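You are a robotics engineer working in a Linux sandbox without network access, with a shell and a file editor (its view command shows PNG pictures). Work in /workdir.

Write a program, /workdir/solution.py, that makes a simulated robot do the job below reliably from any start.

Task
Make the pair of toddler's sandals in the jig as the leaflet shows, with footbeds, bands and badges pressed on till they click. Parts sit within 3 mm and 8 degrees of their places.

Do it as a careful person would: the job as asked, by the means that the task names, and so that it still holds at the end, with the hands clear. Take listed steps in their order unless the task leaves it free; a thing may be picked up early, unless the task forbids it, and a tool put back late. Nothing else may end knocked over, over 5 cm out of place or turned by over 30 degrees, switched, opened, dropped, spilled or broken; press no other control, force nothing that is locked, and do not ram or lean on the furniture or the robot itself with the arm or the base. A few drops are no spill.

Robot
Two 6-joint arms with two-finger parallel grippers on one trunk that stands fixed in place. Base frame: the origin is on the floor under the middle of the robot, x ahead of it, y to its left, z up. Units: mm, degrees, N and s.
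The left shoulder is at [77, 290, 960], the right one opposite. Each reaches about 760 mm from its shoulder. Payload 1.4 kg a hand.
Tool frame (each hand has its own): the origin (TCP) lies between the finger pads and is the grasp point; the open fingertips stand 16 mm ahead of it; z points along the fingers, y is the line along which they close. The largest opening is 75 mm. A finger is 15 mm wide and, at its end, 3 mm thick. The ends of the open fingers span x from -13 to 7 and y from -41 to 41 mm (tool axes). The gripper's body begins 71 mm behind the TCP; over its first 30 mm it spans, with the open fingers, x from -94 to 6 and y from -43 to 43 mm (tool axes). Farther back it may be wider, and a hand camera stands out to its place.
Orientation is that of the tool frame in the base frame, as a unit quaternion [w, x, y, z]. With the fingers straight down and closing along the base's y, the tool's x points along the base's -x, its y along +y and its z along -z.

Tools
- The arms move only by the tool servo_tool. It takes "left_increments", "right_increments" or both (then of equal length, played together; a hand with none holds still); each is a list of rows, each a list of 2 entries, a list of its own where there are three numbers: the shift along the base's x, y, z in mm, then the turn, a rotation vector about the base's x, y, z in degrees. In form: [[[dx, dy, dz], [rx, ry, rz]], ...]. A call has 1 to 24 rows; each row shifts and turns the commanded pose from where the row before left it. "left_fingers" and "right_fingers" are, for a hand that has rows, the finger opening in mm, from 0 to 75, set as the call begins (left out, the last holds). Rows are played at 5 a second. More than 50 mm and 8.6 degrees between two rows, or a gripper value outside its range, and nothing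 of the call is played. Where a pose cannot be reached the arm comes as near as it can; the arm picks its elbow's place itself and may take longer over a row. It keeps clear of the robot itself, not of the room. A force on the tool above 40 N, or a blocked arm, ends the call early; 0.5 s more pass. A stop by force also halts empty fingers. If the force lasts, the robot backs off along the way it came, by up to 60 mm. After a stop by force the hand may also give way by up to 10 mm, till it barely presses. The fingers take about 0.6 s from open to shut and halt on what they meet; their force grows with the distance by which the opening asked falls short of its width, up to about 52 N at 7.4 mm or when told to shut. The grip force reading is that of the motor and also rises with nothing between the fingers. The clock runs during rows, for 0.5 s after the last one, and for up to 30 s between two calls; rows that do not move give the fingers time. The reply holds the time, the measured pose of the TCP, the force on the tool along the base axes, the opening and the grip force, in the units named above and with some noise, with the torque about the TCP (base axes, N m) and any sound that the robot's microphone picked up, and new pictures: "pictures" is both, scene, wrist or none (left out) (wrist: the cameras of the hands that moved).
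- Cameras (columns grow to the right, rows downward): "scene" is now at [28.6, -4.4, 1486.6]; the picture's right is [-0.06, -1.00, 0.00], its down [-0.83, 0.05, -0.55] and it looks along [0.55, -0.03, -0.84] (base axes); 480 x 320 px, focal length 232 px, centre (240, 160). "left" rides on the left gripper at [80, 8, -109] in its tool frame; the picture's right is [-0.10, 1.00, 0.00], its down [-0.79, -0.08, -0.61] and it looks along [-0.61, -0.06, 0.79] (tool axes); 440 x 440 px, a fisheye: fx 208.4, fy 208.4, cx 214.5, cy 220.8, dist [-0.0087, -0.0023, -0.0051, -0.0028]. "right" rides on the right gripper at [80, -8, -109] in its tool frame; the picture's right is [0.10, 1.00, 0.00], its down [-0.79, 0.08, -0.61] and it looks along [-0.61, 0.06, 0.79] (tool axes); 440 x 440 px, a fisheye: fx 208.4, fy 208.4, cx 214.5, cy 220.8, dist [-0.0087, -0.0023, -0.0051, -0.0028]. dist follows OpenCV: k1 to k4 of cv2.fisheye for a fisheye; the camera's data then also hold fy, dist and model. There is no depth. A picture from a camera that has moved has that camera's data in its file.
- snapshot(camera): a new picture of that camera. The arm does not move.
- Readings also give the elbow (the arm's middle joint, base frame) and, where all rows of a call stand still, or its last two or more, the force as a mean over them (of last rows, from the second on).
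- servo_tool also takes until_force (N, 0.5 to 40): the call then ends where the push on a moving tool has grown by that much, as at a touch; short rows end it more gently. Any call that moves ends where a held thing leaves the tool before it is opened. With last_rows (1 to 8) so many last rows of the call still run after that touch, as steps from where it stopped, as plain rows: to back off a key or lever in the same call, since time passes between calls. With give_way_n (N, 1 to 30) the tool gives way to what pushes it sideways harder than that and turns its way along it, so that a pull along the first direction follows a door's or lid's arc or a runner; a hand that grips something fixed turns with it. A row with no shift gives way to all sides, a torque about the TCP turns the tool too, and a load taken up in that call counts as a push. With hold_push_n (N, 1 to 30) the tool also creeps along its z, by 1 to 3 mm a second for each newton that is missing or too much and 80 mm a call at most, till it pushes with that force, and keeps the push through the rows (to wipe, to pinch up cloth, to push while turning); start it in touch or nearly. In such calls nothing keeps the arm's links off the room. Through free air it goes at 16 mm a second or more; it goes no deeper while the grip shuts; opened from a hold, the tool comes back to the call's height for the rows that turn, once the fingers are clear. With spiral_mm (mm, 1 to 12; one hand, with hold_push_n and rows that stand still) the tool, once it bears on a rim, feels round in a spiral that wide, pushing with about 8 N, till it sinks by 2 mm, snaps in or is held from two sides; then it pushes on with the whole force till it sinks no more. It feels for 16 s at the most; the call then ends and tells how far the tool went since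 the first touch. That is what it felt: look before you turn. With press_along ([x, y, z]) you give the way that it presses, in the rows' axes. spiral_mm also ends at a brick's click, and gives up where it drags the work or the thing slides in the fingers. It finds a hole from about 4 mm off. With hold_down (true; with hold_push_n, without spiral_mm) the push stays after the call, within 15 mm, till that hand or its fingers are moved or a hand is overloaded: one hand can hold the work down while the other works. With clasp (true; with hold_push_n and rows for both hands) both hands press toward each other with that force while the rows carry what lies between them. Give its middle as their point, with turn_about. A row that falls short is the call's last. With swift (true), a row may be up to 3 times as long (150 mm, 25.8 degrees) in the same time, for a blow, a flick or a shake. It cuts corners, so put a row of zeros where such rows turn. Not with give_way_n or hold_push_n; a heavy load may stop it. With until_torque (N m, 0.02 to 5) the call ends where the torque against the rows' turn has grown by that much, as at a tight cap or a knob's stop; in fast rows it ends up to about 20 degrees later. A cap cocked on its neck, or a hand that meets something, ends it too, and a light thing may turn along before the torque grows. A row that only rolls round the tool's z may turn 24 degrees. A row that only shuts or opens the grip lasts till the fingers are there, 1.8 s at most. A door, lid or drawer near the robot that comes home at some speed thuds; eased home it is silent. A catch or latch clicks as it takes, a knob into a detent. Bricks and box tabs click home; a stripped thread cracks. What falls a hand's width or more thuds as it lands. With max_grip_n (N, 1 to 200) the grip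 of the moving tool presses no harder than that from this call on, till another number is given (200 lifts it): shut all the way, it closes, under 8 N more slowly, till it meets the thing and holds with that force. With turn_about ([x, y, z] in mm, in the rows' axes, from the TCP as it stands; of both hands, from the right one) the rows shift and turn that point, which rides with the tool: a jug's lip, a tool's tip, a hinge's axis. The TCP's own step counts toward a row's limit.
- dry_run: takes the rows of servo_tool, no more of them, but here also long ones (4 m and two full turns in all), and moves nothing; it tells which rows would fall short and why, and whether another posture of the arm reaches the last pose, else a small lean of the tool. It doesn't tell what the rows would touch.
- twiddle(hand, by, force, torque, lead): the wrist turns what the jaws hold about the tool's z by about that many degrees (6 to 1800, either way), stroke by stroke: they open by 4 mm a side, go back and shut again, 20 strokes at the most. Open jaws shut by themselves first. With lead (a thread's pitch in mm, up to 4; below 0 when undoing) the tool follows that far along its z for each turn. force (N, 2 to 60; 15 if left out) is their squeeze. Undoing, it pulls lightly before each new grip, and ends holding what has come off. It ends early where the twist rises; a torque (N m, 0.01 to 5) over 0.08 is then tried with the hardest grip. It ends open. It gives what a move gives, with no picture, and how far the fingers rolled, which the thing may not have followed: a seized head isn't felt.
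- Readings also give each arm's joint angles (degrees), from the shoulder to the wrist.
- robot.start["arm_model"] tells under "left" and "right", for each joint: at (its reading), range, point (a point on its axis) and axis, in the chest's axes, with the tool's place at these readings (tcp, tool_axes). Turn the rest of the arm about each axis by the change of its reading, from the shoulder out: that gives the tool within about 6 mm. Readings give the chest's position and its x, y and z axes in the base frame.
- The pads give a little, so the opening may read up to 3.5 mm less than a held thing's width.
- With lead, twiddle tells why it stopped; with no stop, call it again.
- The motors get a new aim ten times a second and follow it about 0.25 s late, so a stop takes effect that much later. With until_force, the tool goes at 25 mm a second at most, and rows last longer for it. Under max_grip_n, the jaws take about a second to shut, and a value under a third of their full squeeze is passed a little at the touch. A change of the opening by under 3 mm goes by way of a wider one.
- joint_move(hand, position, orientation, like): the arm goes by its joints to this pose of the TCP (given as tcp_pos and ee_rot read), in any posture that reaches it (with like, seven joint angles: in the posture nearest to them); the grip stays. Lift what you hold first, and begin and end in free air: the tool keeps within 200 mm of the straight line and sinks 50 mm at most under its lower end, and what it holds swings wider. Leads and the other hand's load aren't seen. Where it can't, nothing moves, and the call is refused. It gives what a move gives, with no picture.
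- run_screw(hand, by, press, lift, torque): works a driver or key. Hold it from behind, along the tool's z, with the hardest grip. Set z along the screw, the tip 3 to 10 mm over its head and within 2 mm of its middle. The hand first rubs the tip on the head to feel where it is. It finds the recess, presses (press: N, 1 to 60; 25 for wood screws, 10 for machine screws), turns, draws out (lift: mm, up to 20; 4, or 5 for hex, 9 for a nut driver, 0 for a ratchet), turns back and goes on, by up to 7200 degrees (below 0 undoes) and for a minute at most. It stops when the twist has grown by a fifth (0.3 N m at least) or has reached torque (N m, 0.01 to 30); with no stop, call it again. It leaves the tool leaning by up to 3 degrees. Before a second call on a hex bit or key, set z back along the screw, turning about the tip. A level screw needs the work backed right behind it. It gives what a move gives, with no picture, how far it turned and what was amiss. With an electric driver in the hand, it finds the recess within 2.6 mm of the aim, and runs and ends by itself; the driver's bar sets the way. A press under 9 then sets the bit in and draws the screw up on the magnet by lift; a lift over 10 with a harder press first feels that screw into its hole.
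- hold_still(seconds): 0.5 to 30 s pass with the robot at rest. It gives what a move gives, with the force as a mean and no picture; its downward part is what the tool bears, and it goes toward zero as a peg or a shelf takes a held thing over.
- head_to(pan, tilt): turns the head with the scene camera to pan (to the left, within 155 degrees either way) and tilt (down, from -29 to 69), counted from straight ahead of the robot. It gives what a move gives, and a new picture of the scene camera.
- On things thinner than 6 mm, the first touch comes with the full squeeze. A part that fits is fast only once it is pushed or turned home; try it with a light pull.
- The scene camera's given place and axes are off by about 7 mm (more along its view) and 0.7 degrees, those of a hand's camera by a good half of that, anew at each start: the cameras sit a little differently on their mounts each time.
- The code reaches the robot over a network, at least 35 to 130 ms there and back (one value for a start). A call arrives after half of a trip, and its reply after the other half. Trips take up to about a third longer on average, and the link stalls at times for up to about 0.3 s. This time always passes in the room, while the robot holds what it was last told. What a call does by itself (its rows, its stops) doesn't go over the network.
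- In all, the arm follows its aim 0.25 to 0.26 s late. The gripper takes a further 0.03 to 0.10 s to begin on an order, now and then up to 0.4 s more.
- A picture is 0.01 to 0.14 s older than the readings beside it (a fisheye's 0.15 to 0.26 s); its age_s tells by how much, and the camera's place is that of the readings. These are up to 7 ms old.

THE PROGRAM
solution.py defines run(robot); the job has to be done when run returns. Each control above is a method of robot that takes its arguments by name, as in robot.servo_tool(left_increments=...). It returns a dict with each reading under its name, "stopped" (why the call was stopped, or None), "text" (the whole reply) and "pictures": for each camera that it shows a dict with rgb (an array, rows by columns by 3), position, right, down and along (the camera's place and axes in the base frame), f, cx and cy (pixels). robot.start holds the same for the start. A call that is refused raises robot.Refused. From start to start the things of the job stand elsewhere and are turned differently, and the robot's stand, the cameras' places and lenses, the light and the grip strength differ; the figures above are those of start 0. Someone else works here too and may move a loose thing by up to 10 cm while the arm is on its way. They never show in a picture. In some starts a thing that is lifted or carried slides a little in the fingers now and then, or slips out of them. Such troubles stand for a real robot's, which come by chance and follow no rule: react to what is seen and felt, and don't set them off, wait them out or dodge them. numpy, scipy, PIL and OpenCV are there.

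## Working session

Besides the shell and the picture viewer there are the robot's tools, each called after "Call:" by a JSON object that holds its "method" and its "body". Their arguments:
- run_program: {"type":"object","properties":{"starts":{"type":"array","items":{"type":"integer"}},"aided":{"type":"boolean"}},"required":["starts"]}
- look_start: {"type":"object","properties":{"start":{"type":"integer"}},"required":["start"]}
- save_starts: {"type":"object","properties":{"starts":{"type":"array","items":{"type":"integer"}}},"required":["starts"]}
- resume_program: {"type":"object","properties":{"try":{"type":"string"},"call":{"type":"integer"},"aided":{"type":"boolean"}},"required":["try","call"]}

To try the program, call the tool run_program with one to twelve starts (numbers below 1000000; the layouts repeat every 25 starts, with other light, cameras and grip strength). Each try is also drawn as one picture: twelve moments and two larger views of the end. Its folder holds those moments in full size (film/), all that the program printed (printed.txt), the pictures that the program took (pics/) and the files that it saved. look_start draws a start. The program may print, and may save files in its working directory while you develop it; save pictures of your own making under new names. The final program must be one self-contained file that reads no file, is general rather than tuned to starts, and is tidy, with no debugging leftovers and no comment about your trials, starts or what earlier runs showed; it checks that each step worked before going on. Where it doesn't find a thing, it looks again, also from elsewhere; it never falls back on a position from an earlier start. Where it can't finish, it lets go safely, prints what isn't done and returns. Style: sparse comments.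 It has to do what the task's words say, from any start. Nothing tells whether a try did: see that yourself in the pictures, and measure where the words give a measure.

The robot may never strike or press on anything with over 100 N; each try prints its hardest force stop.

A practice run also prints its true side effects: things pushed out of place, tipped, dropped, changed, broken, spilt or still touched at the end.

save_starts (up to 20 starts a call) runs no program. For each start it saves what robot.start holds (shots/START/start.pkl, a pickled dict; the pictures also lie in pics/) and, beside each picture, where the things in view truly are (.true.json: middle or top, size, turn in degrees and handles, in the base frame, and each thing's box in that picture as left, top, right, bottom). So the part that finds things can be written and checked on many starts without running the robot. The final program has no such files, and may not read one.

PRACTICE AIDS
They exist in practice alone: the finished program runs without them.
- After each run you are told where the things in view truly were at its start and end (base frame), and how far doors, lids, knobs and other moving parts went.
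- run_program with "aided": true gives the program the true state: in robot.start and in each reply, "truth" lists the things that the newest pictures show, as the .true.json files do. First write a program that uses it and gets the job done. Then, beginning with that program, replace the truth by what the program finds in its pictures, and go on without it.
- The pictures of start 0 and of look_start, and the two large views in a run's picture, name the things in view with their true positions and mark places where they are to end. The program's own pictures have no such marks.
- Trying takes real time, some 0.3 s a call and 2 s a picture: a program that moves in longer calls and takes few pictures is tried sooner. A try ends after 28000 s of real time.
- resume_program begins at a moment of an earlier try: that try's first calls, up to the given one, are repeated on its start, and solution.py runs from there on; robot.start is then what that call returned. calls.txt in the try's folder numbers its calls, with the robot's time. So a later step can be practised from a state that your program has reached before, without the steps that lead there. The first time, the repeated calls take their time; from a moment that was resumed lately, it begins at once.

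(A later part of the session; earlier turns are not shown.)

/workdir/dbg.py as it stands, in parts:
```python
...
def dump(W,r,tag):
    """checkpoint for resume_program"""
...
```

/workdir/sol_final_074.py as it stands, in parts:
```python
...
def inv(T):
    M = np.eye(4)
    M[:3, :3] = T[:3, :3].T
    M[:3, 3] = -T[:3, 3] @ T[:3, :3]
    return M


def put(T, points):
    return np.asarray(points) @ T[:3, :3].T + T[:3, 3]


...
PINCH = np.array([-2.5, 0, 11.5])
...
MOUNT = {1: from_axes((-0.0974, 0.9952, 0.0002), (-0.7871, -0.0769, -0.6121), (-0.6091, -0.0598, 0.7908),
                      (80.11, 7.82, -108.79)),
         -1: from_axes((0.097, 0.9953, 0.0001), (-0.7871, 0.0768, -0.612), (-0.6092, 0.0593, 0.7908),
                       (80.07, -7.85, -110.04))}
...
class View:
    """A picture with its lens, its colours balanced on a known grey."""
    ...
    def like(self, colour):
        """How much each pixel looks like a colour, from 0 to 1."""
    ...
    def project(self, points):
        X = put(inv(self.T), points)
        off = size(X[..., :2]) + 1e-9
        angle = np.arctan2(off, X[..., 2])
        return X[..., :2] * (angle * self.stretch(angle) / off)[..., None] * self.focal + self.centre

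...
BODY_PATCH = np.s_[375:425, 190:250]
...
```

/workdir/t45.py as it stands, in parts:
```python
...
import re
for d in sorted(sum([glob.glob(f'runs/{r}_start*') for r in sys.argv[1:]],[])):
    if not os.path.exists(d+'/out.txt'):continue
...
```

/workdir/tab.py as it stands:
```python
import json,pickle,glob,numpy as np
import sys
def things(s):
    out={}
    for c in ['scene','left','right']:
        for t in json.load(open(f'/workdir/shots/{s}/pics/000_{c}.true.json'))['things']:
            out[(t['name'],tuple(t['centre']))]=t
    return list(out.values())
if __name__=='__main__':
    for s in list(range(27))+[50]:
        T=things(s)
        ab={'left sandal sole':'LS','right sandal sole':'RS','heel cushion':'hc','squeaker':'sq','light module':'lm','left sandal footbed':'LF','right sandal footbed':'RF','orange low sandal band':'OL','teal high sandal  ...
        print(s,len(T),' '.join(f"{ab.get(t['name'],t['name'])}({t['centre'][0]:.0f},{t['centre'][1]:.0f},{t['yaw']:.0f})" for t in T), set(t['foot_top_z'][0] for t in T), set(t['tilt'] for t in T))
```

```bash
cd /workdir && sed -n 378,548p solution.py;  sed -n 660,774p solution.py; sed -n 1465,1547p solution.py
```

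```text
def sample(image, pixels):
    grid = np.float32(pixels).reshape(-1, pixels.shape[-2], 2)
    values = cv2.remap(image, grid[..., 0], grid[..., 1], cv2.INTER_LINEAR)
    return values.reshape(pixels.shape[:-1] + image.shape[2:])


class View:
    """A picture with its lens, its colours balanced on a known grey."""

    def __init__(self, picture, grey):
        self.focal = np.array([picture['f'], picture.get('fy', picture['f'])])
        self.centre = np.array([picture['cx'], picture['cy']])
        self.dist = picture.get('dist')
        self.T = from_axes(picture['right'], picture['down'], picture['along'], picture['position'])
        self.image = cv2.GaussianBlur(np.float32(picture['rgb'] * grey.mean() / grey), (0, 0), 0.6)
        r, g, b = cv2.GaussianBlur(self.image, (0, 0), 0.6).transpose(2, 0, 1)
        warm, green = (r - b) / (r + g + b + 15), (2 * g - r - b) / (r + g + b + 15) / 1.73
        self.hue, self.saturation = np.degrees(np.arctan2(green, warm)), np.hypot(warm, green)
        self.light = self.image[..., 1]
        self.glare = ramp(cv2.GaussianBlur(np.float32(picture['rgb'][..., 0]), (0, 0), 0.8), 235, 253)
        self.maps = {}
        table = self.light[self.like('table') > 0.9]
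        self.level = np.percentile(table, 65) if len(table) > 2000 else 105.0

    def like(self, colour):
        """How much each pixel looks like a colour, from 0 to 1."""
        if colour not in self.maps:
            if colour == 'white':
                like = ramp(self.image.min(axis=2), min(self.level, 200), min(1.35 * self.level, 232))
                like *= ramp(self.saturation, 0.1, 0.06)
            elif colour == 'rim':
                like = ramp(self.image[..., 0] / self.level, 1.5, 1.0) * ramp(self.saturation, 0.16, 0.09)
            elif colour == 'dark':
                like = ramp(self.image.max(axis=2) / self.level, 1.15, 0.85) * ramp(self.saturation, 0.11, 0.05)
            else:
                hue, width, low, high = COLOURS[colour]
                # Where the red channel clips, a colour is paler and more yellow.
                spill = 6 * self.glare * (colour == 'orange')
                hue, width, low = hue + 7 * self.glare + spill, width + spill, low * (1 - 0.32 * self.glare)
                like = (ramp(np.abs(wrap(self.hue - hue)), width + 3, width - 3) * ramp(self.light, 8, 20)
                        * ramp(self.saturation, 0.75 * low, 1.25 * low) * ramp(self.saturation, 1.1 * high, 0.9 * high))
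            self.maps[colour] = np.float32(like)
        return self.maps[colour]

    def stretch(self, angle):
        return 1 + angle ** 2 * np.polyval(self.dist[::-1], np.minimum(angle, 1.4) ** 2)

    def project(self, points):
        X = put(inv(self.T), points)
        off = size(X[..., :2]) + 1e-9
        angle = np.arctan2(off, X[..., 2])
        return X[..., :2] * (angle * self.stretch(angle) / off)[..., None] * self.focal + self.centre

    def rays(self, pixels):
        m = (np.asarray(pixels, float) - self.centre) / self.focal
        if self.dist is None:
            return unit(np.concatenate([m, np.ones_like(m[..., :1])], axis=-1)) @ self.T[:3, :3].T
        angle = size(m)
        for _ in range(5):
            angle = size(m) / self.stretch(angle)
        X = np.concatenate([unit(m) * np.sin(angle)[..., None], np.cos(angle)[..., None]], axis=-1)
        return X @ self.T[:3, :3].T

    def on_level(self, pixels, z):
        rays = self.rays(pixels)
        return self.T[:3, 3] + rays * ((z - self.T[2, 3]) / np.minimum(rays[..., 2], -1e-3))[..., None]

    def shows(self, pixels, margin=8):
        inside = np.all((pixels > margin) & (pixels < np.array(self.light.shape[::-1]) - 1 - margin), axis=-1)
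        return inside if self.dist is None else inside & (size(pixels - self.centre) < 226 - margin)

    def blobs(self, colour, ignore=()):
        mask = cv2.morphologyEx(np.uint8(self.like(colour) > 0.5), cv2.MORPH_CLOSE, np.ones((3, 3)))
        if colour == 'orange':
            # A sheen bleaches a stripe across a band.
            mask |= cv2.morphologyEx(mask, cv2.MORPH_CLOSE, np.ones((13, 13))) & (np.abs(self.hue) < 25) & (self.light > self.level)
        mask[mask > 0] = ~hidden(self.T[:3, 3], self.rays(np.argwhere(mask)[:, ::-1]), np.inf, ignore)
        count, labels, stats, _ = cv2.connectedComponentsWithStats(mask)
        for k in range(1, count):
            if stats[k, cv2.CC_STAT_AREA] >= 12:
                blob = np.uint8(labels == k)
                if colour in ('green', 'red'):
                    cv2.fillConvexPoly(blob, cv2.convexHull(cv2.findNonZero(blob)), 1)
                yield blob > 0 if colour in ('teal', 'orange') else ndimage.binary_fill_holes(blob)

    def normals(self, points, directions, outward_hint):
        pixels = self.project(points)
        along = unit(self.project(points + 0.05 * directions) - pixels)
        normals = np.c_[-along[:, 1], along[:, 0]]
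        return pixels, normals * np.sign(dot(normals, self.project(points + 0.05 * outward_hint) - pixels))[:, None]

    def seek_edges(self, pixels, normals, reach, colour, by_shade):
        """Along each normal, the nearest clear step from the colour to another (or from light to dark)."""
        t = np.arange(-reach - 3, reach + 3.01, 0.5)
        line = pixels[:, None] + normals[:, None] * t[:, None]
        side = np.c_[-normals[:, 1], normals[:, 0]][:, None]
        rgb = sum(sample(self.image, line + k * side) for k in (-1, 0, 1)) / 3
        like, table = (sum(sample(self.like(c), line + k * side) for k in (-1, 0, 1)) / 3 for c in (colour, 'table'))
        step = size(rgb[:, 8:-4] - rgb[:, 4:-8])
        inner, outer = rgb[:, 2:-10, 1], rgb[:, 10:-2, 1]
        shade = ramp((inner - outer) / (inner + 5), 0, 0.16)
        fits = np.where(by_shade[:, None], shade * like[:, 1:-11], like[:, 1:-11] - like[:, 11:-1])
        if colour == 'wood':
            fits *= table[:, 12:]
        elif colour not in ('rim', 'dark'):
            # Shadow and gloss take a face's colour away; there any clear edge will do.
            plain = ramp(step / (np.minimum(inner, outer) + 15), 0.08, 0.16) * (1 - like[:, 11:-1])
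            fits = np.maximum(fits, 0.36 * np.where(by_shade[:, None], shade, plain) * (1 - table[:, 1:-11] * table[:, 11:-1]))
        peak = np.zeros(step.shape, bool)
        peak[:, 1:-1] = (step[:, 1:-1] >= step[:, :-2]) & (step[:, 1:-1] > step[:, 2:])
        score = np.where(peak & (fits > 0.3), fits * np.sqrt(step) * np.exp(-0.5 * (t[6:-6] / reach) ** 2), 0)
        rows, best = np.arange(len(pixels)), np.clip(score.argmax(axis=1), 1, step.shape[1] - 2)
        a, b, c = (step[rows, best + k] for k in (-1, 0, 1))
        return t[6:-6][best] + 0.25 * (a - c) / np.minimum(a - 2 * b + c, -1e-6), score[rows, best] > 0


def hidden(eye, rays, limit, solids):
    mask = np.zeros(len(rays), bool)
    for solid, T in solids:
        mask |= solid.blocks(T, eye, rays, limit)
    return mask


def visible_edges(view, shape, T, solids):
    """Edge samples of a shape at T that the view shows clear of the other solids."""
    eye, rows = put(inv(T), view.T[:3, 3]), shape.samples
    rays = rows[:, :3] - eye
    top, wall = dot(rows[:, 6:9], rays) < 0, dot(rows[:, 9:12], rays) < 0
    wall_pixels = -dot(rows[:, 9:12], rays) * shape.height * view.focal[0] / dot(rays, rays)
    inner = top & ((rows[:, 12] == MARK) | ((rows[:, 12] == CREASE) & (wall_pixels > 4)))
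    keep = inner | ((top != wall) & (rows[:, 12] != MARK))
    if shape.small:
        # A top face that is seen edge-on mirrors what lies behind it.
        keep &= (rows[:, 8] < 0.99) | (np.abs(unit(rays)[:, 2]) > 0.22)
    rows, rays, inner = rows[keep], rays[keep], inner[keep]
    out = unit(np.cross(rows[:, 3:6], rays))
    out *= np.sign(dot(out, rows[:, 9:12] + rows[:, 6:9] * ~inner[:, None]))[:, None]
    R, eye = T[:3, :3].T, view.T[:3, 3]
    points, rays, out, directions = put(T, rows[:, :3]), rays @ R, out @ R, rows[:, 3:6] @ R
    pixel = size(rays) / view.focal[0]
    aside = out * pixel[:, None]
    keep = view.shows(view.project(points)) & (size(rays) < np.where((rows[:, 12] == MARK) | (shape.colour == 'rim'), 230, 520))
    keep &= inner | ~(shape.blocks(T, eye, rays + 1.2 * aside) | shape.blocks(T, eye, rays + 3 * aside))
    for k in (-3, 3):
        keep[keep] = ~hidden(eye, (rays + k * aside)[keep], 0.97, solids)
    length = rows[:, 13] * size(np.cross(directions, unit(rays))) / pixel
    weight = np.minimum(length / 2.5, 1) * np.where(rows[:, 12] == MARK, 0.3, 1)
    return rows[keep, :3], rows[keep, 3:6], out[keep] @ R.T, inner[keep], weight[keep]


def finger_edges(width):
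    rows = []
    for a, b in zip(FINGER, FINGER[1:]):
        for side in (1, -1):
            ends = (np.array([a, b]) + (0, width / 2, 0)) * (1, side, 1)
            middle = np.array([0, side * (width / 2 + 5), -22])
            rows += [np.r_[p, unit(ends[1] - ends[0]), unit(p - middle)] for p in spread(*ends, 2.5)]
    rows = np.array(rows)
    return rows[:, :3], rows[:, 3:6], rows[:, 6:], np.zeros(len(rows), bool), np.ones(len(rows))


def climb(score, start, moves, steps):
    """Pattern search for the highest score."""
    best, p = score(start), start
    for step in steps:
        for move in np.vstack([np.diag(moves), -np.diag(moves)]) * step:
            trial = score(p + move)
            if trial > best:
                best, p = trial, p + move
    return best, p


# ---------------------------------------------------------------- estimation

class Belief:
    """Mean and covariance of all unknowns."""

    def __init__(self):
        self.x, self.P = np.zeros(0), np.zeros((0, 0))

    def add(self, sigma, mean=0.0):
        cells = np.arange(len(sigma)) + len(self.x)
        self.x, self.P = np.pad(self.x, (0, len(sigma))), np.pad(self.P, (0, len(sigma)))
        self.reset(cells, sigma, mean)
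        return cells

    def reset(self, cells, sigma, mean=0.0):
        self.fade(cells, 0.0, sigma)
        self.x[cells] = mean

    def fade(self, cells, keep, sigma):
        """Let the cells drift towards fresh noise of that size."""
        self.x[cells] *= keep
        self.P[cells] *= keep
        self.P[:, cells] *= keep
        self.loosen(cells, np.multiply(sigma, np.sqrt(1 - keep ** 2)))

    def save(self):
        return self.x.copy(), self.P.copy()

    def restore(self, saved):
        self.x, self.P = saved[0].copy(), saved[1].copy()

    def surprise(self, saved):
        """How unlikely the present mean is by an earlier belief, as a chi square."""
        return (self.x - saved[0]) @ np.linalg.pinv(saved[1], hermitian=True) @ (self.x - saved[0])

    def loosen(self, cells, sigma):
        """Add noise: a sigma for each cell, or rows that are ways in which the cells move together."""
        ways = np.diag(sigma) if np.ndim(sigma) == 1 else sigma
        self.P[np.ix_(cells, cells)] += ways.T @ ways

    def measure(self, function, sigma):
        """Take in that the function of the unknowns is zero."""
        value = function(self.x)
        slope = np.array([function(self.x + 1e-4 * e) - value for e in np.eye(len(self.x))]) / 1e-4
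        gain = self.P @ slope / (slope @ self.P @ slope + sigma ** 2)
        self.x, self.P = self.x - gain * value, self.P - np.outer(gain, slope @ self.P)

    def twists(self, function, cells):
        """Derivative of a pose by the cells, as twists (turn, shift) about the world's origin."""
        back, J = inv(function(self.x)), np.zeros((6, len(self.x)))
        for cell in cells:
            x = self.x.copy()
            x[cell] += 1e-4
            D = function(x) @ back
            J[:, cell] = np.r_[D[2, 1], D[0, 2], D[1, 0], D[:3, 3]] / 1e-4
        return J


class Part:
    """A thing with a pose in the world or, while held, in a hand."""

    def __init__(self, belief, name, shape, T=None):
        self.belief, self.name, self.shape, self.base = belief, name, shape, T
        self.cells = belief.add(np.zeros(6))
        self.holder = self.share = self.extent = None
        self.done = False

    def locate(self, T, sigma, holder=None):
        self.base, self.holder, self.share = T, holder, None
        self.belief.reset(self.cells, sigma)

    def local(self, x=None):
        pivot = PINCH if self.holder else self.base[:3, 3]
        return nudge(pose(pivot), (self.belief.x if x is None else x)[self.cells]) @ pose(-pivot) @ self.base

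    def pose(self, x=None):
        return self.holder.tool(x) @ self.local(x) if self.holder else self.local(x)

    def centre(self):
        return put(self.pose(), self.shape.middle)

    def twists(self):
        return self.belief.twists(self.pose, np.r_[self.cells, self.holder.cells] if self.holder else self.cells)


def edge_terms(view, colour, blur, T, edges, reach):
    """Information about a thing's twist from its edges, and the share of them found in place."""
    points, directions, out, by_shade, weight = edges
    if len(points) < 4:
        return np.zeros((6, 6)), np.zeros(6), None
    points = put(T, points)
    pixels, normals = view.normals(points, directions @ T[:3, :3].T, out @ T[:3, :3].T)
    offset, found = view.seek_edges(pixels, normals, reach, colour, by_shade)
    slope = np.stack([dot(view.project(points + 0.01 * e) - pixels, normals) / 0.01 for e in np.eye(3)], axis=1)
    # The last two unknowns take up how much blur widens outlines and shaded edges.
    A = np.c_[np.cross(points, slope), slope, ~by_shade, by_shade]
    trust = weight * found / (1 + (offset / max(0.6, reach / 4)) ** 2) / (0.3 + 0.08 * reach) ** 2
    trust /= (1 + (size(points - view.T[:3, 3]) / 260) ** 4) * (6 if colour == 'rim' else 1)
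    H, b = A.T @ (A * trust[:, None]), A.T @ (trust * offset)
    share = H[:6, 6:] @ np.linalg.inv(H[6:, 6:] + np.diag([1 / blur ** 2, 10.0]))
    agree = weight @ (found & (np.abs(offset) < 1.3)) / weight.sum() if weight.sum() > 5 else None
    return H[:6, :6] - share @ H[6:, :6], b[:6] - share @ b[6:], agree


# ---------------------------------------------------------------- arms

STILL = np.zeros(6)
PLAY = 0.165
JOINT_PACE = 5.0
BODY_PATCH = np.s_[375:425, 190:250]
DETOURS = sorted(itertools.product(range(-200, 81, 10), range(-40, 41, 5)), key=lambda d: np.hypot(d[0], 2.5 * d[1]))
LOCAL_ERROR = (0.9, 0.9, 0.9, 0.2, 0.2, 0.2)


    def find(self, piece):
        if piece.last_seen is not None:
            self.hunt(piece)
        if piece.base is None:
            self.survey()
        if piece.base is None:
            raise Trouble(f'the {piece.name} is not in sight')

    def tint(self, arm, view, piece):
        """How much of a piece the view shows, and how much of that has its colour."""
        points = put(piece.pose(), (piece.shape.samples[::2, :3] - piece.shape.middle) * 0.85 + piece.shape.middle)
        pixels, eye = view.project(points), view.T[:3, 3]
        solids = arm.solids() + [(p.shape, p.pose()) for p in self.known() if p is not piece]
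        shown = view.shows(pixels) & ~hidden(eye, points - eye, 1, solids)
        return shown.mean(), sample(view.like(piece.shape.colour), pixels[shown]).mean() if shown.any() else 0.0

    def notice(self, arm, view):
        """Keep up with loose pieces that someone has moved."""
        for piece in [p for p in self.known() if not p.done and not p.holder and size(p.centre() - view.T[:3, 3]) < 300]:
            shown, tint = self.tint(arm, view, piece)
            if shown > 0.7 and tint < 0.08:
                piece.lose()
                self.resight(arm, view, piece)

    def fitted(self, arm, view, piece):
        """The share of the piece's edges that the last fit found; none where its colour is missing."""
        return (piece.share or 0.0) * (self.tint(arm, view, piece)[1] > 0.15)

    def confirm(self, arm, view, piece):
        """Fit a loose piece to the view, where it is believed to lie or else where its colour shows."""
        def fits(least):
            saved = self.belief.save()
            parts = [piece] + self.fixed[:int(size(piece.centre()[:2] - self.jig[:2, 3]) < 260)]
            track(arm, view, parts, self.known() + self.fixed, (9, 6, 4, 3, 2, 2))
            if self.fitted(arm, view, piece) > least:
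                return True
            self.belief.restore(saved)
            piece.lose()

        standing = piece.standing()
        if self.tint(arm, view, piece)[0] < 0.2 or fits(0.5 if not standing else 0.6 if piece.shape.small else 0.72):
            return
        if standing:
            self.resight(arm, view, piece)
        if piece.base is None or not fits(0.5):
            raise Trouble(f'the {piece.name} is not where it was')

    def refit(self, arm, view, piece, sigma):
        """Fit a piece that may have slid up or down and shifted by about sigma."""
        others = [p for p in self.known() if p.done or not piece.holder]
        saved, back = self.belief.save(), (arm.tool() if piece.holder else EYE)[:3, :3].T
        up, right = np.r_[back @ UP, 0, 0, 0], np.r_[0, 0, 0, back @ view.T[:3, 0]]
        # A piece that stays put in the hand looks the same each time, so only its first picture counts.
        seen = piece.share is not None
        track(arm, view, [piece], others, (3, 2, 2))
        share, extent = self.fitted(arm, view, piece), piece.extent
        best = share + 0.1, share, saved if seen else self.belief.save(), None
        for shift, pitch in itertools.product((0, -3.5, 3.5, -7, 7), (0,) if piece.shape.small else (0, -9, 9)):
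            if best[0] > 0.9 + 0.1 * (shift == pitch == 0):
                break
            self.belief.restore(saved)
            # The outline of a small piece tells next to nothing of its distance and its tilt.
            noise = np.minimum(sigma, (0.7, 0.7, 0.7, 0.5, 0.5, 9)) if piece.shape.small else sigma
            self.belief.loosen(piece.cells, np.vstack([np.diag(noise), 2.5 * up]))
            self.belief.x[piece.cells] += up * shift + right * pitch
            track(arm, view, [piece], others, (7, 4, 3, 2))
            share = self.fitted(arm, view, piece)
            score = share * min(1, (piece.extent + 3) / (extent + 1))
            best = max(best, (score, share, self.belief.save(), (shift, pitch)), key=lambda fit: fit[0])
        piece.share = best[1]
        self.belief.restore(best[2])

    def examine(self, piece):
        if len(self.failures) > 1 and not piece.shape.small:
            piece.lose()
            self.find(piece)
        arm, view = self.look_at(piece.centre(), 190)
        self.confirm(arm, view, piece)
        self.notice(arm, view)


# ---------------------------------------------------------------- planning
```

```bash
cd /workdir && nproc && ls *.py | tr '\n' ' '; echo; cat t19.py | head -70; ls runs/072_start*/ | head -20; grep -n "IN_HAND =\|SLIDE =\|SEATED =\|HOVER =" solution.py; sed -n 1557,1578p solution.py; sed -n 1640,1667p solution.py
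```

```text
2
ba.py build.py calev.py calev2.py calls.py col.py core.py core_027.py core_030.py core_035.py core_040.py core_046.py core_053.py crops.py dbg.py dev.py dist.py e1.py e10.py e11.py e12.py e2.py e3.py e4.py e5.py e6.py e7.py e8.py e9.py ed.py errs.py ev.py everr.py evs.py evv.py exp.py final.py fing.py hid.py jig1.py kin.py lag.py last.py m1.py mc.py mcd.py mcl.py mkprobe.py mont.py plantest.py plot.py pr.py pr2.py pr3.py pr4.py rec.py rec_old.py rob.py score.py show.py slips.py sol_dev.py sol_drop.py sol_far.py sol_final.py sol_final_040.py sol_final_047.py sol_final_053.py sol_final_074.py sol_first.py sol_keep.py sol_lag.py sol_mix.py sol_one.py solution.py t1.py t10.py t11.py t12.py t13.py t14.py t15.py t16.py t17.py t18.py t19.py t2.py t20.py t21.py t22.py t23.py t24.py t25.py t26.py t27.py t28.py t29.py t3.py t30.py t31.py t32.py t4.py t40.py t41.py t42.py t43.py t44.py t45.py t46.py t47.py t48.py t5.py t50.py t51.py t52.py t53.py t54.py t55.py t56.py t57.py t6.py t60.py t61.py t62.py t63.py t64.py t65.py t66.py t7.py t70.py t71.py t72.py t73.py t74.py t75.py t76.py t77.py t78.py t79.py t8.py t80.py t81.py t82.py t9.py tab.py tr.py unaid.py vis.py 
from dbg import *
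from tab import things
run,ck,until=sys.argv[1],int(sys.argv[2]),int(sys.argv[3])
spy_truth(lambda:things(int(run.split('_')[1])%25))
show=[int(x) for x in sys.argv[4].split(',')] if len(sys.argv)>4 else []
replay(run,ck,until,show,*[int(x) for x in sys.argv[5:]])
runs/072_start433/:
calls.txt
film
film.png
pics
printed.txt
solution.py

runs/072_start434/:
calls.txt
film
film.png
pics
printed.txt
solution.py

runs/072_start435/:
calls.txt
film
film.png
1738:HOVER = 22.0
1739:IN_HAND = (0.6, 0.25, 0.6, 0.5, 0.6, 0.5)
1740:SLIDE = (2.5, 0.3, 2.5, 0.5, 4, 0.5)
1741:SEATED = (0.5, 0.5, 0.4, 0.2, 0.2, 0.5)
    def cost(self, arm, T, width, things, margin=None):
        """How awkward it is to have the hand at T; infinite where it cannot be there."""
        margin = margin or self.margin
        if size(T[:2, 3] - self.arms[arm.side > 0].rest[:2, 3]) < 260 + 2 * margin:
            return np.inf
        if not (all(arm.reaches(P, margin, width) for P in (T, lifted(T, 55))) and self.in_sight(arm, T, T[:3, 3])):
            return np.inf
        room = self.room(T, width, things)
        if room < margin / 4 - 0.5 or put(T, TIP_CORNERS)[:, 2].min() - abs(T[2, 1]) * width / 2 < TABLE + 0.5:
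            return np.inf
        q, span = arm.joints(T)
        strain = (q[5] / 110) ** 2 + max(span - 480, 0) / 30 + 12 * T[2, 1] ** 2 * (width > 0)
        sight = put(T, np.linspace(PINCH, MOUNT[arm.side][:3, 3], 16)[1:])
        return 6 / np.clip(room, 0.5, 12) + strain + 1.5 * self.mishaps(arm, T) + 4 * (clearance(sight, things, T) < 0)

    def cheapest(self, arm, piece, where, G, width, things, margin=None):
        """The least cost of holding the piece at a place with the tool at G, and the twin pose that has it."""
        # A badge is best kept turned as its holder has it.
        kept = piece.shape.floor and piece.standing() and (margin or self.margin) > 2
        return min(((self.cost(arm, where @ twin @ G, width, things, margin) + 10 * bool(k and piece.shape.floor), twin)
                    for k, twin in enumerate(piece.shape.twins()[:1 if kept else None])), key=lambda item: item[0])

    def plan(self, piece):
        """An arm and a grasp for the piece, and a spot where it must be taken anew, if any."""
        if not piece.tipped():
            return self.plan_fit(piece)
        return piece.shape.floor and self.plan_fit(piece) or self.plan_turn(piece)

    def plan_fit(self, piece):
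        takes = self.holds(piece, piece.pose(), self.around(piece))
        gives = self.holds(piece, piece.goal(), self.things(piece.stack()),
                           [(arm, grasp) for arm in self.arms for grasp in piece.grasps if grasp.final])
        # The wrist yields when leaning fingers press down.
        gives = {choice: cost + max(choice[1].lean - 20, 0) / 4 for choice, cost in gives.items()}
        plans = [(takes[choice] + gives[choice], *choice, None) for choice in takes if choice in gives]
        loss = min([plan[0] for plan in plans], default=np.inf) - min(takes.values(), default=0) - min(gives.values(), default=0)
        # A badge cannot stand on the bench.
        if takes and gives and loss > 4.5 and not piece.shape.floor:
            choices = sorted(takes, key=takes.get)[:8] + sorted(gives, key=gives.get)[:5]
            for spot in self.spots(piece):
                costs = self.holds(piece, spot, self.things([piece]), choices)
                first = [(takes[choice] + costs[choice], *choice) for choice in costs if choice in takes]
                second = [gives[choice] + costs[choice] for choice in costs if choice in gives]
                if first and second:
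                    cost, arm, grasp = min(first, key=lambda item: item[0])
                    plans.append((cost + min(second) + 3, arm, grasp, spot))
                if len(plans) > 8:
                    break
        return min(plans, key=lambda plan: plan[0], default=[None])[1:]
```

```bash
cd /workdir && ls -d runs/*/ | sed 's/_start.*//' | sort | uniq -c | tail -32 | tr '\n' ' '; echo; for r in 053 072 074 076; do ls runs/${r}_start*/log.pkl 2>/dev/null | wc -l; done; cat runs/076_start523/pics/411_left.json; sed -n 775,836p solution.py; sed -n 978,986p solution.py
```

```text
      1 runs/045      12 runs/046      12 runs/047      12 runs/048       1 runs/049       1 runs/050       1 runs/051       1 runs/052      12 runs/053       2 runs/054       1 runs/055       1 runs/056       1 runs/057       1 runs/058       1 runs/059       1 runs/060       1 runs/061       1 runs/062       1 runs/063       1 runs/064       1 runs/065       1 runs/066       1 runs/067       1 runs/068       1 runs/069       1 runs/070       1 runs/071      12 runs/072       4 runs/073      12 runs/074       1 runs/075      12 runs/076 
0
0
0
0
{"position": [411.4, 104.5, 955.6], "right": [0.8326, 0.5482, 0.0785], "down": [0.2383, -0.4825, 0.8429], "along": [0.4999, -0.6831, -0.5324], "f": 208.4, "cx": 214.5, "cy": 220.8, "fy": 208.4, "dist": [-0.0087, -0.0023, -0.0051, -0.0028], "model": "fisheye", "age_s": 0.23}class Arm:
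    """One arm: its readings, the model of where its tool truly is, and its moves."""

    def __init__(self, robot, belief, name):
        self.robot, self.belief, self.name = robot, belief, name
        self.side = 1 if name == 'left' else -1
        self.pivot = EYE
        self.rest = hand_pose((270, 290, 1020), 0, 8) if self.side > 0 else hand_pose((230, -510, 1020), -45, 8)
        self.stand = belief.add((15, 15, 15, 1.2, 1.2, 2))
        self.zero = belief.add([2.2] * 6)
        self.sag = belief.add((0, 0.03, 0.03, 0.4, 0.4, 0), (0, 0.04, 0.04, 0.7, 0.7, 0))
        self.slack = belief.add([0.03], PLAY)
        self.local = belief.add(LOCAL_ERROR)
        self.mount = belief.add((3.1, 1.6, 3.7, 0.3, 0.3, 0.3))
        self.cells = np.r_[self.stand, self.zero, self.sag, self.slack, self.local]
        self.prior = belief.x[self.cells], np.sqrt(np.diag(belief.P)[self.cells])
        self.reading = self.held = self.holding = self.grasp = self.gripped = None
        self.trail, self.clicks, self.popped = 0.0, 0, False
        self.grey = 3 * robot.start['pictures'][name]['rgb'][BODY_PATCH].mean(axis=(0, 1))
        self.read(robot.start)

    def forget(self):
        """Drop what was learnt about the arm's errors."""
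        self.belief.reset(self.cells, self.prior[1], self.prior[0])

    def read(self, reply):
        w, x, y, z = reply[self.name + '_ee_rot']
        T = pose(reply[self.name + '_tcp_pos'], np.degrees(Rotation.from_quat([x, y, z, w]).as_rotvec()))
        q = joints_for(T, self.side)[0]
        if self.reading is not None:
            moved = gap(self.reading, T)
            self.belief.fade(self.local, np.exp(-size(moved[:3]) / 300 - size(moved[3:]) / 60 - 0.01), LOCAL_ERROR)
            # The first joint has play: the link trails its motor.
            self.trail = np.clip(self.trail - (q[0] - self.q[0]) / PLAY, -1, 1)
        self.reply, self.reading, self.q = reply, T, q
        self.load = weight_torques(q, self.side)
        self.force = np.array(reply[self.name + '_force'])
        self.width = reply[self.name + '_width']

    def listen(self, reply):
        """Count the catches that are heard to take, less those that come undone."""
        sounds = str(reply.get('heard'))
        self.clicks += sounds.count('snap') + sounds.count('click') - sounds.count('pop')
        self.popped |= 'pop' in sounds

    def world(self, x):
        return nudge(self.pivot, x[self.stand]) @ inv(self.pivot)

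    def tool(self, x=None):
        x = self.belief.x if x is None else x
        q = self.q + x[self.zero] + x[self.sag] * self.load
        q[:1] += x[self.slack] * self.trail
        return nudge(self.world(x) @ chain(q, self.side)[-1], x[self.local])

    def tips(self, x=None):
        """The height of the fingertips."""
        return put(self.tool(x), TIP_CORNERS)[:, 2].min()

    def camera(self, x=None):
        x = self.belief.x if x is None else x
        return self.tool(x) @ nudge(MOUNT[self.side], x[self.mount])

    def snapshot(self):
        reply = self.robot.snapshot(camera=self.name)
        self.listen(reply)
        picture = reply['pictures'][self.name]
        self.grey += picture['rgb'][BODY_PATCH].mean(axis=(0, 1))
        view = View(picture, self.grey)
        view.T = self.camera()
        return view
```

```bash
cd /workdir && cat > t90.py <<'E'
import glob,json,sys,cv2,numpy as np,pickle
import sol_final_074 as S
from sol_final_074 import *
def load(f):
    p=json.load(open(f[:-3]+'json')); p['rgb']=cv2.imread(f)[...,::-1].astype(np.float32); return p
out=[]
for d in sorted(sum([glob.glob(f'runs/{r}_start*') for r in ('040','047','048','053','072','074','076')],[])):
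    fs=sorted(glob.glob(d+'/pics/*_left.png')+glob.glob(d+'/pics/*_right.png'),key=lambda f:int(f.split('/')[-1].split('_')[0]))[-24:]
    rows=[]
    for f in fs:
        p=load(f); side=1 if 'left' in f else -1
        grey=p['rgb'][BODY_PATCH].mean(axis=(0,1))
        v=View(p,grey); T=v.T@inv(MOUNT[side])
        u=v.project(put(T,PINCH)).round().astype(int)
        w=np.s_[u[1]-12:u[1]+12,u[0]-12:u[0]+12]
        rows.append((f,side,T,v.like('yellow')[w].mean(),v.like('purple')[w].mean()))
    for col,name in ((3,'star'),(4,'flower')):
        ks=[k for k in range(1,len(rows)) if rows[k][col]>.25 and rows[k][2][2,3]>830 and rows[k-1][2][2,3]<805 and rows[k-1][col]>.1]
        if not ks: print(d,name,'none'); continue
        k=ks[-1]; out.append((name,rows[k-1][0],rows[k][0],rows[k][1],rows[k-1][2],rows[k+1][0] if k+1<len(rows) else None))
pickle.dump(out,open('held.pkl','wb'))
ims=[]
for name,a,b,side,T,c in out:
    if name!='star': continue
    im=cv2.resize(cv2.imread(b)[168:238,178:248],(132,132),interpolation=cv2.INTER_CUBIC)
    im=np.uint8(np.clip(im*1.4,0,255)); cv2.putText(im,b.split('start')[1][:3],(2,12),0,.45,(255,255,255),1); ims.append(im)
while len(ims)%11: ims.append(ims[0]*0)
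cv2.imwrite('v/a.png',np.vstack([np.hstack(ims[i:i+11]) for i in range(0,len(ims),11)]))
print(len(out))
E
time python3 t90.py
```

```text
runs/047_start407 star none
runs/053_start428 star none
runs/074_start501 star none
runs/074_start502 star none
164
real	0m39.866s
user	0m38.137s
sys	0m0.480s
```

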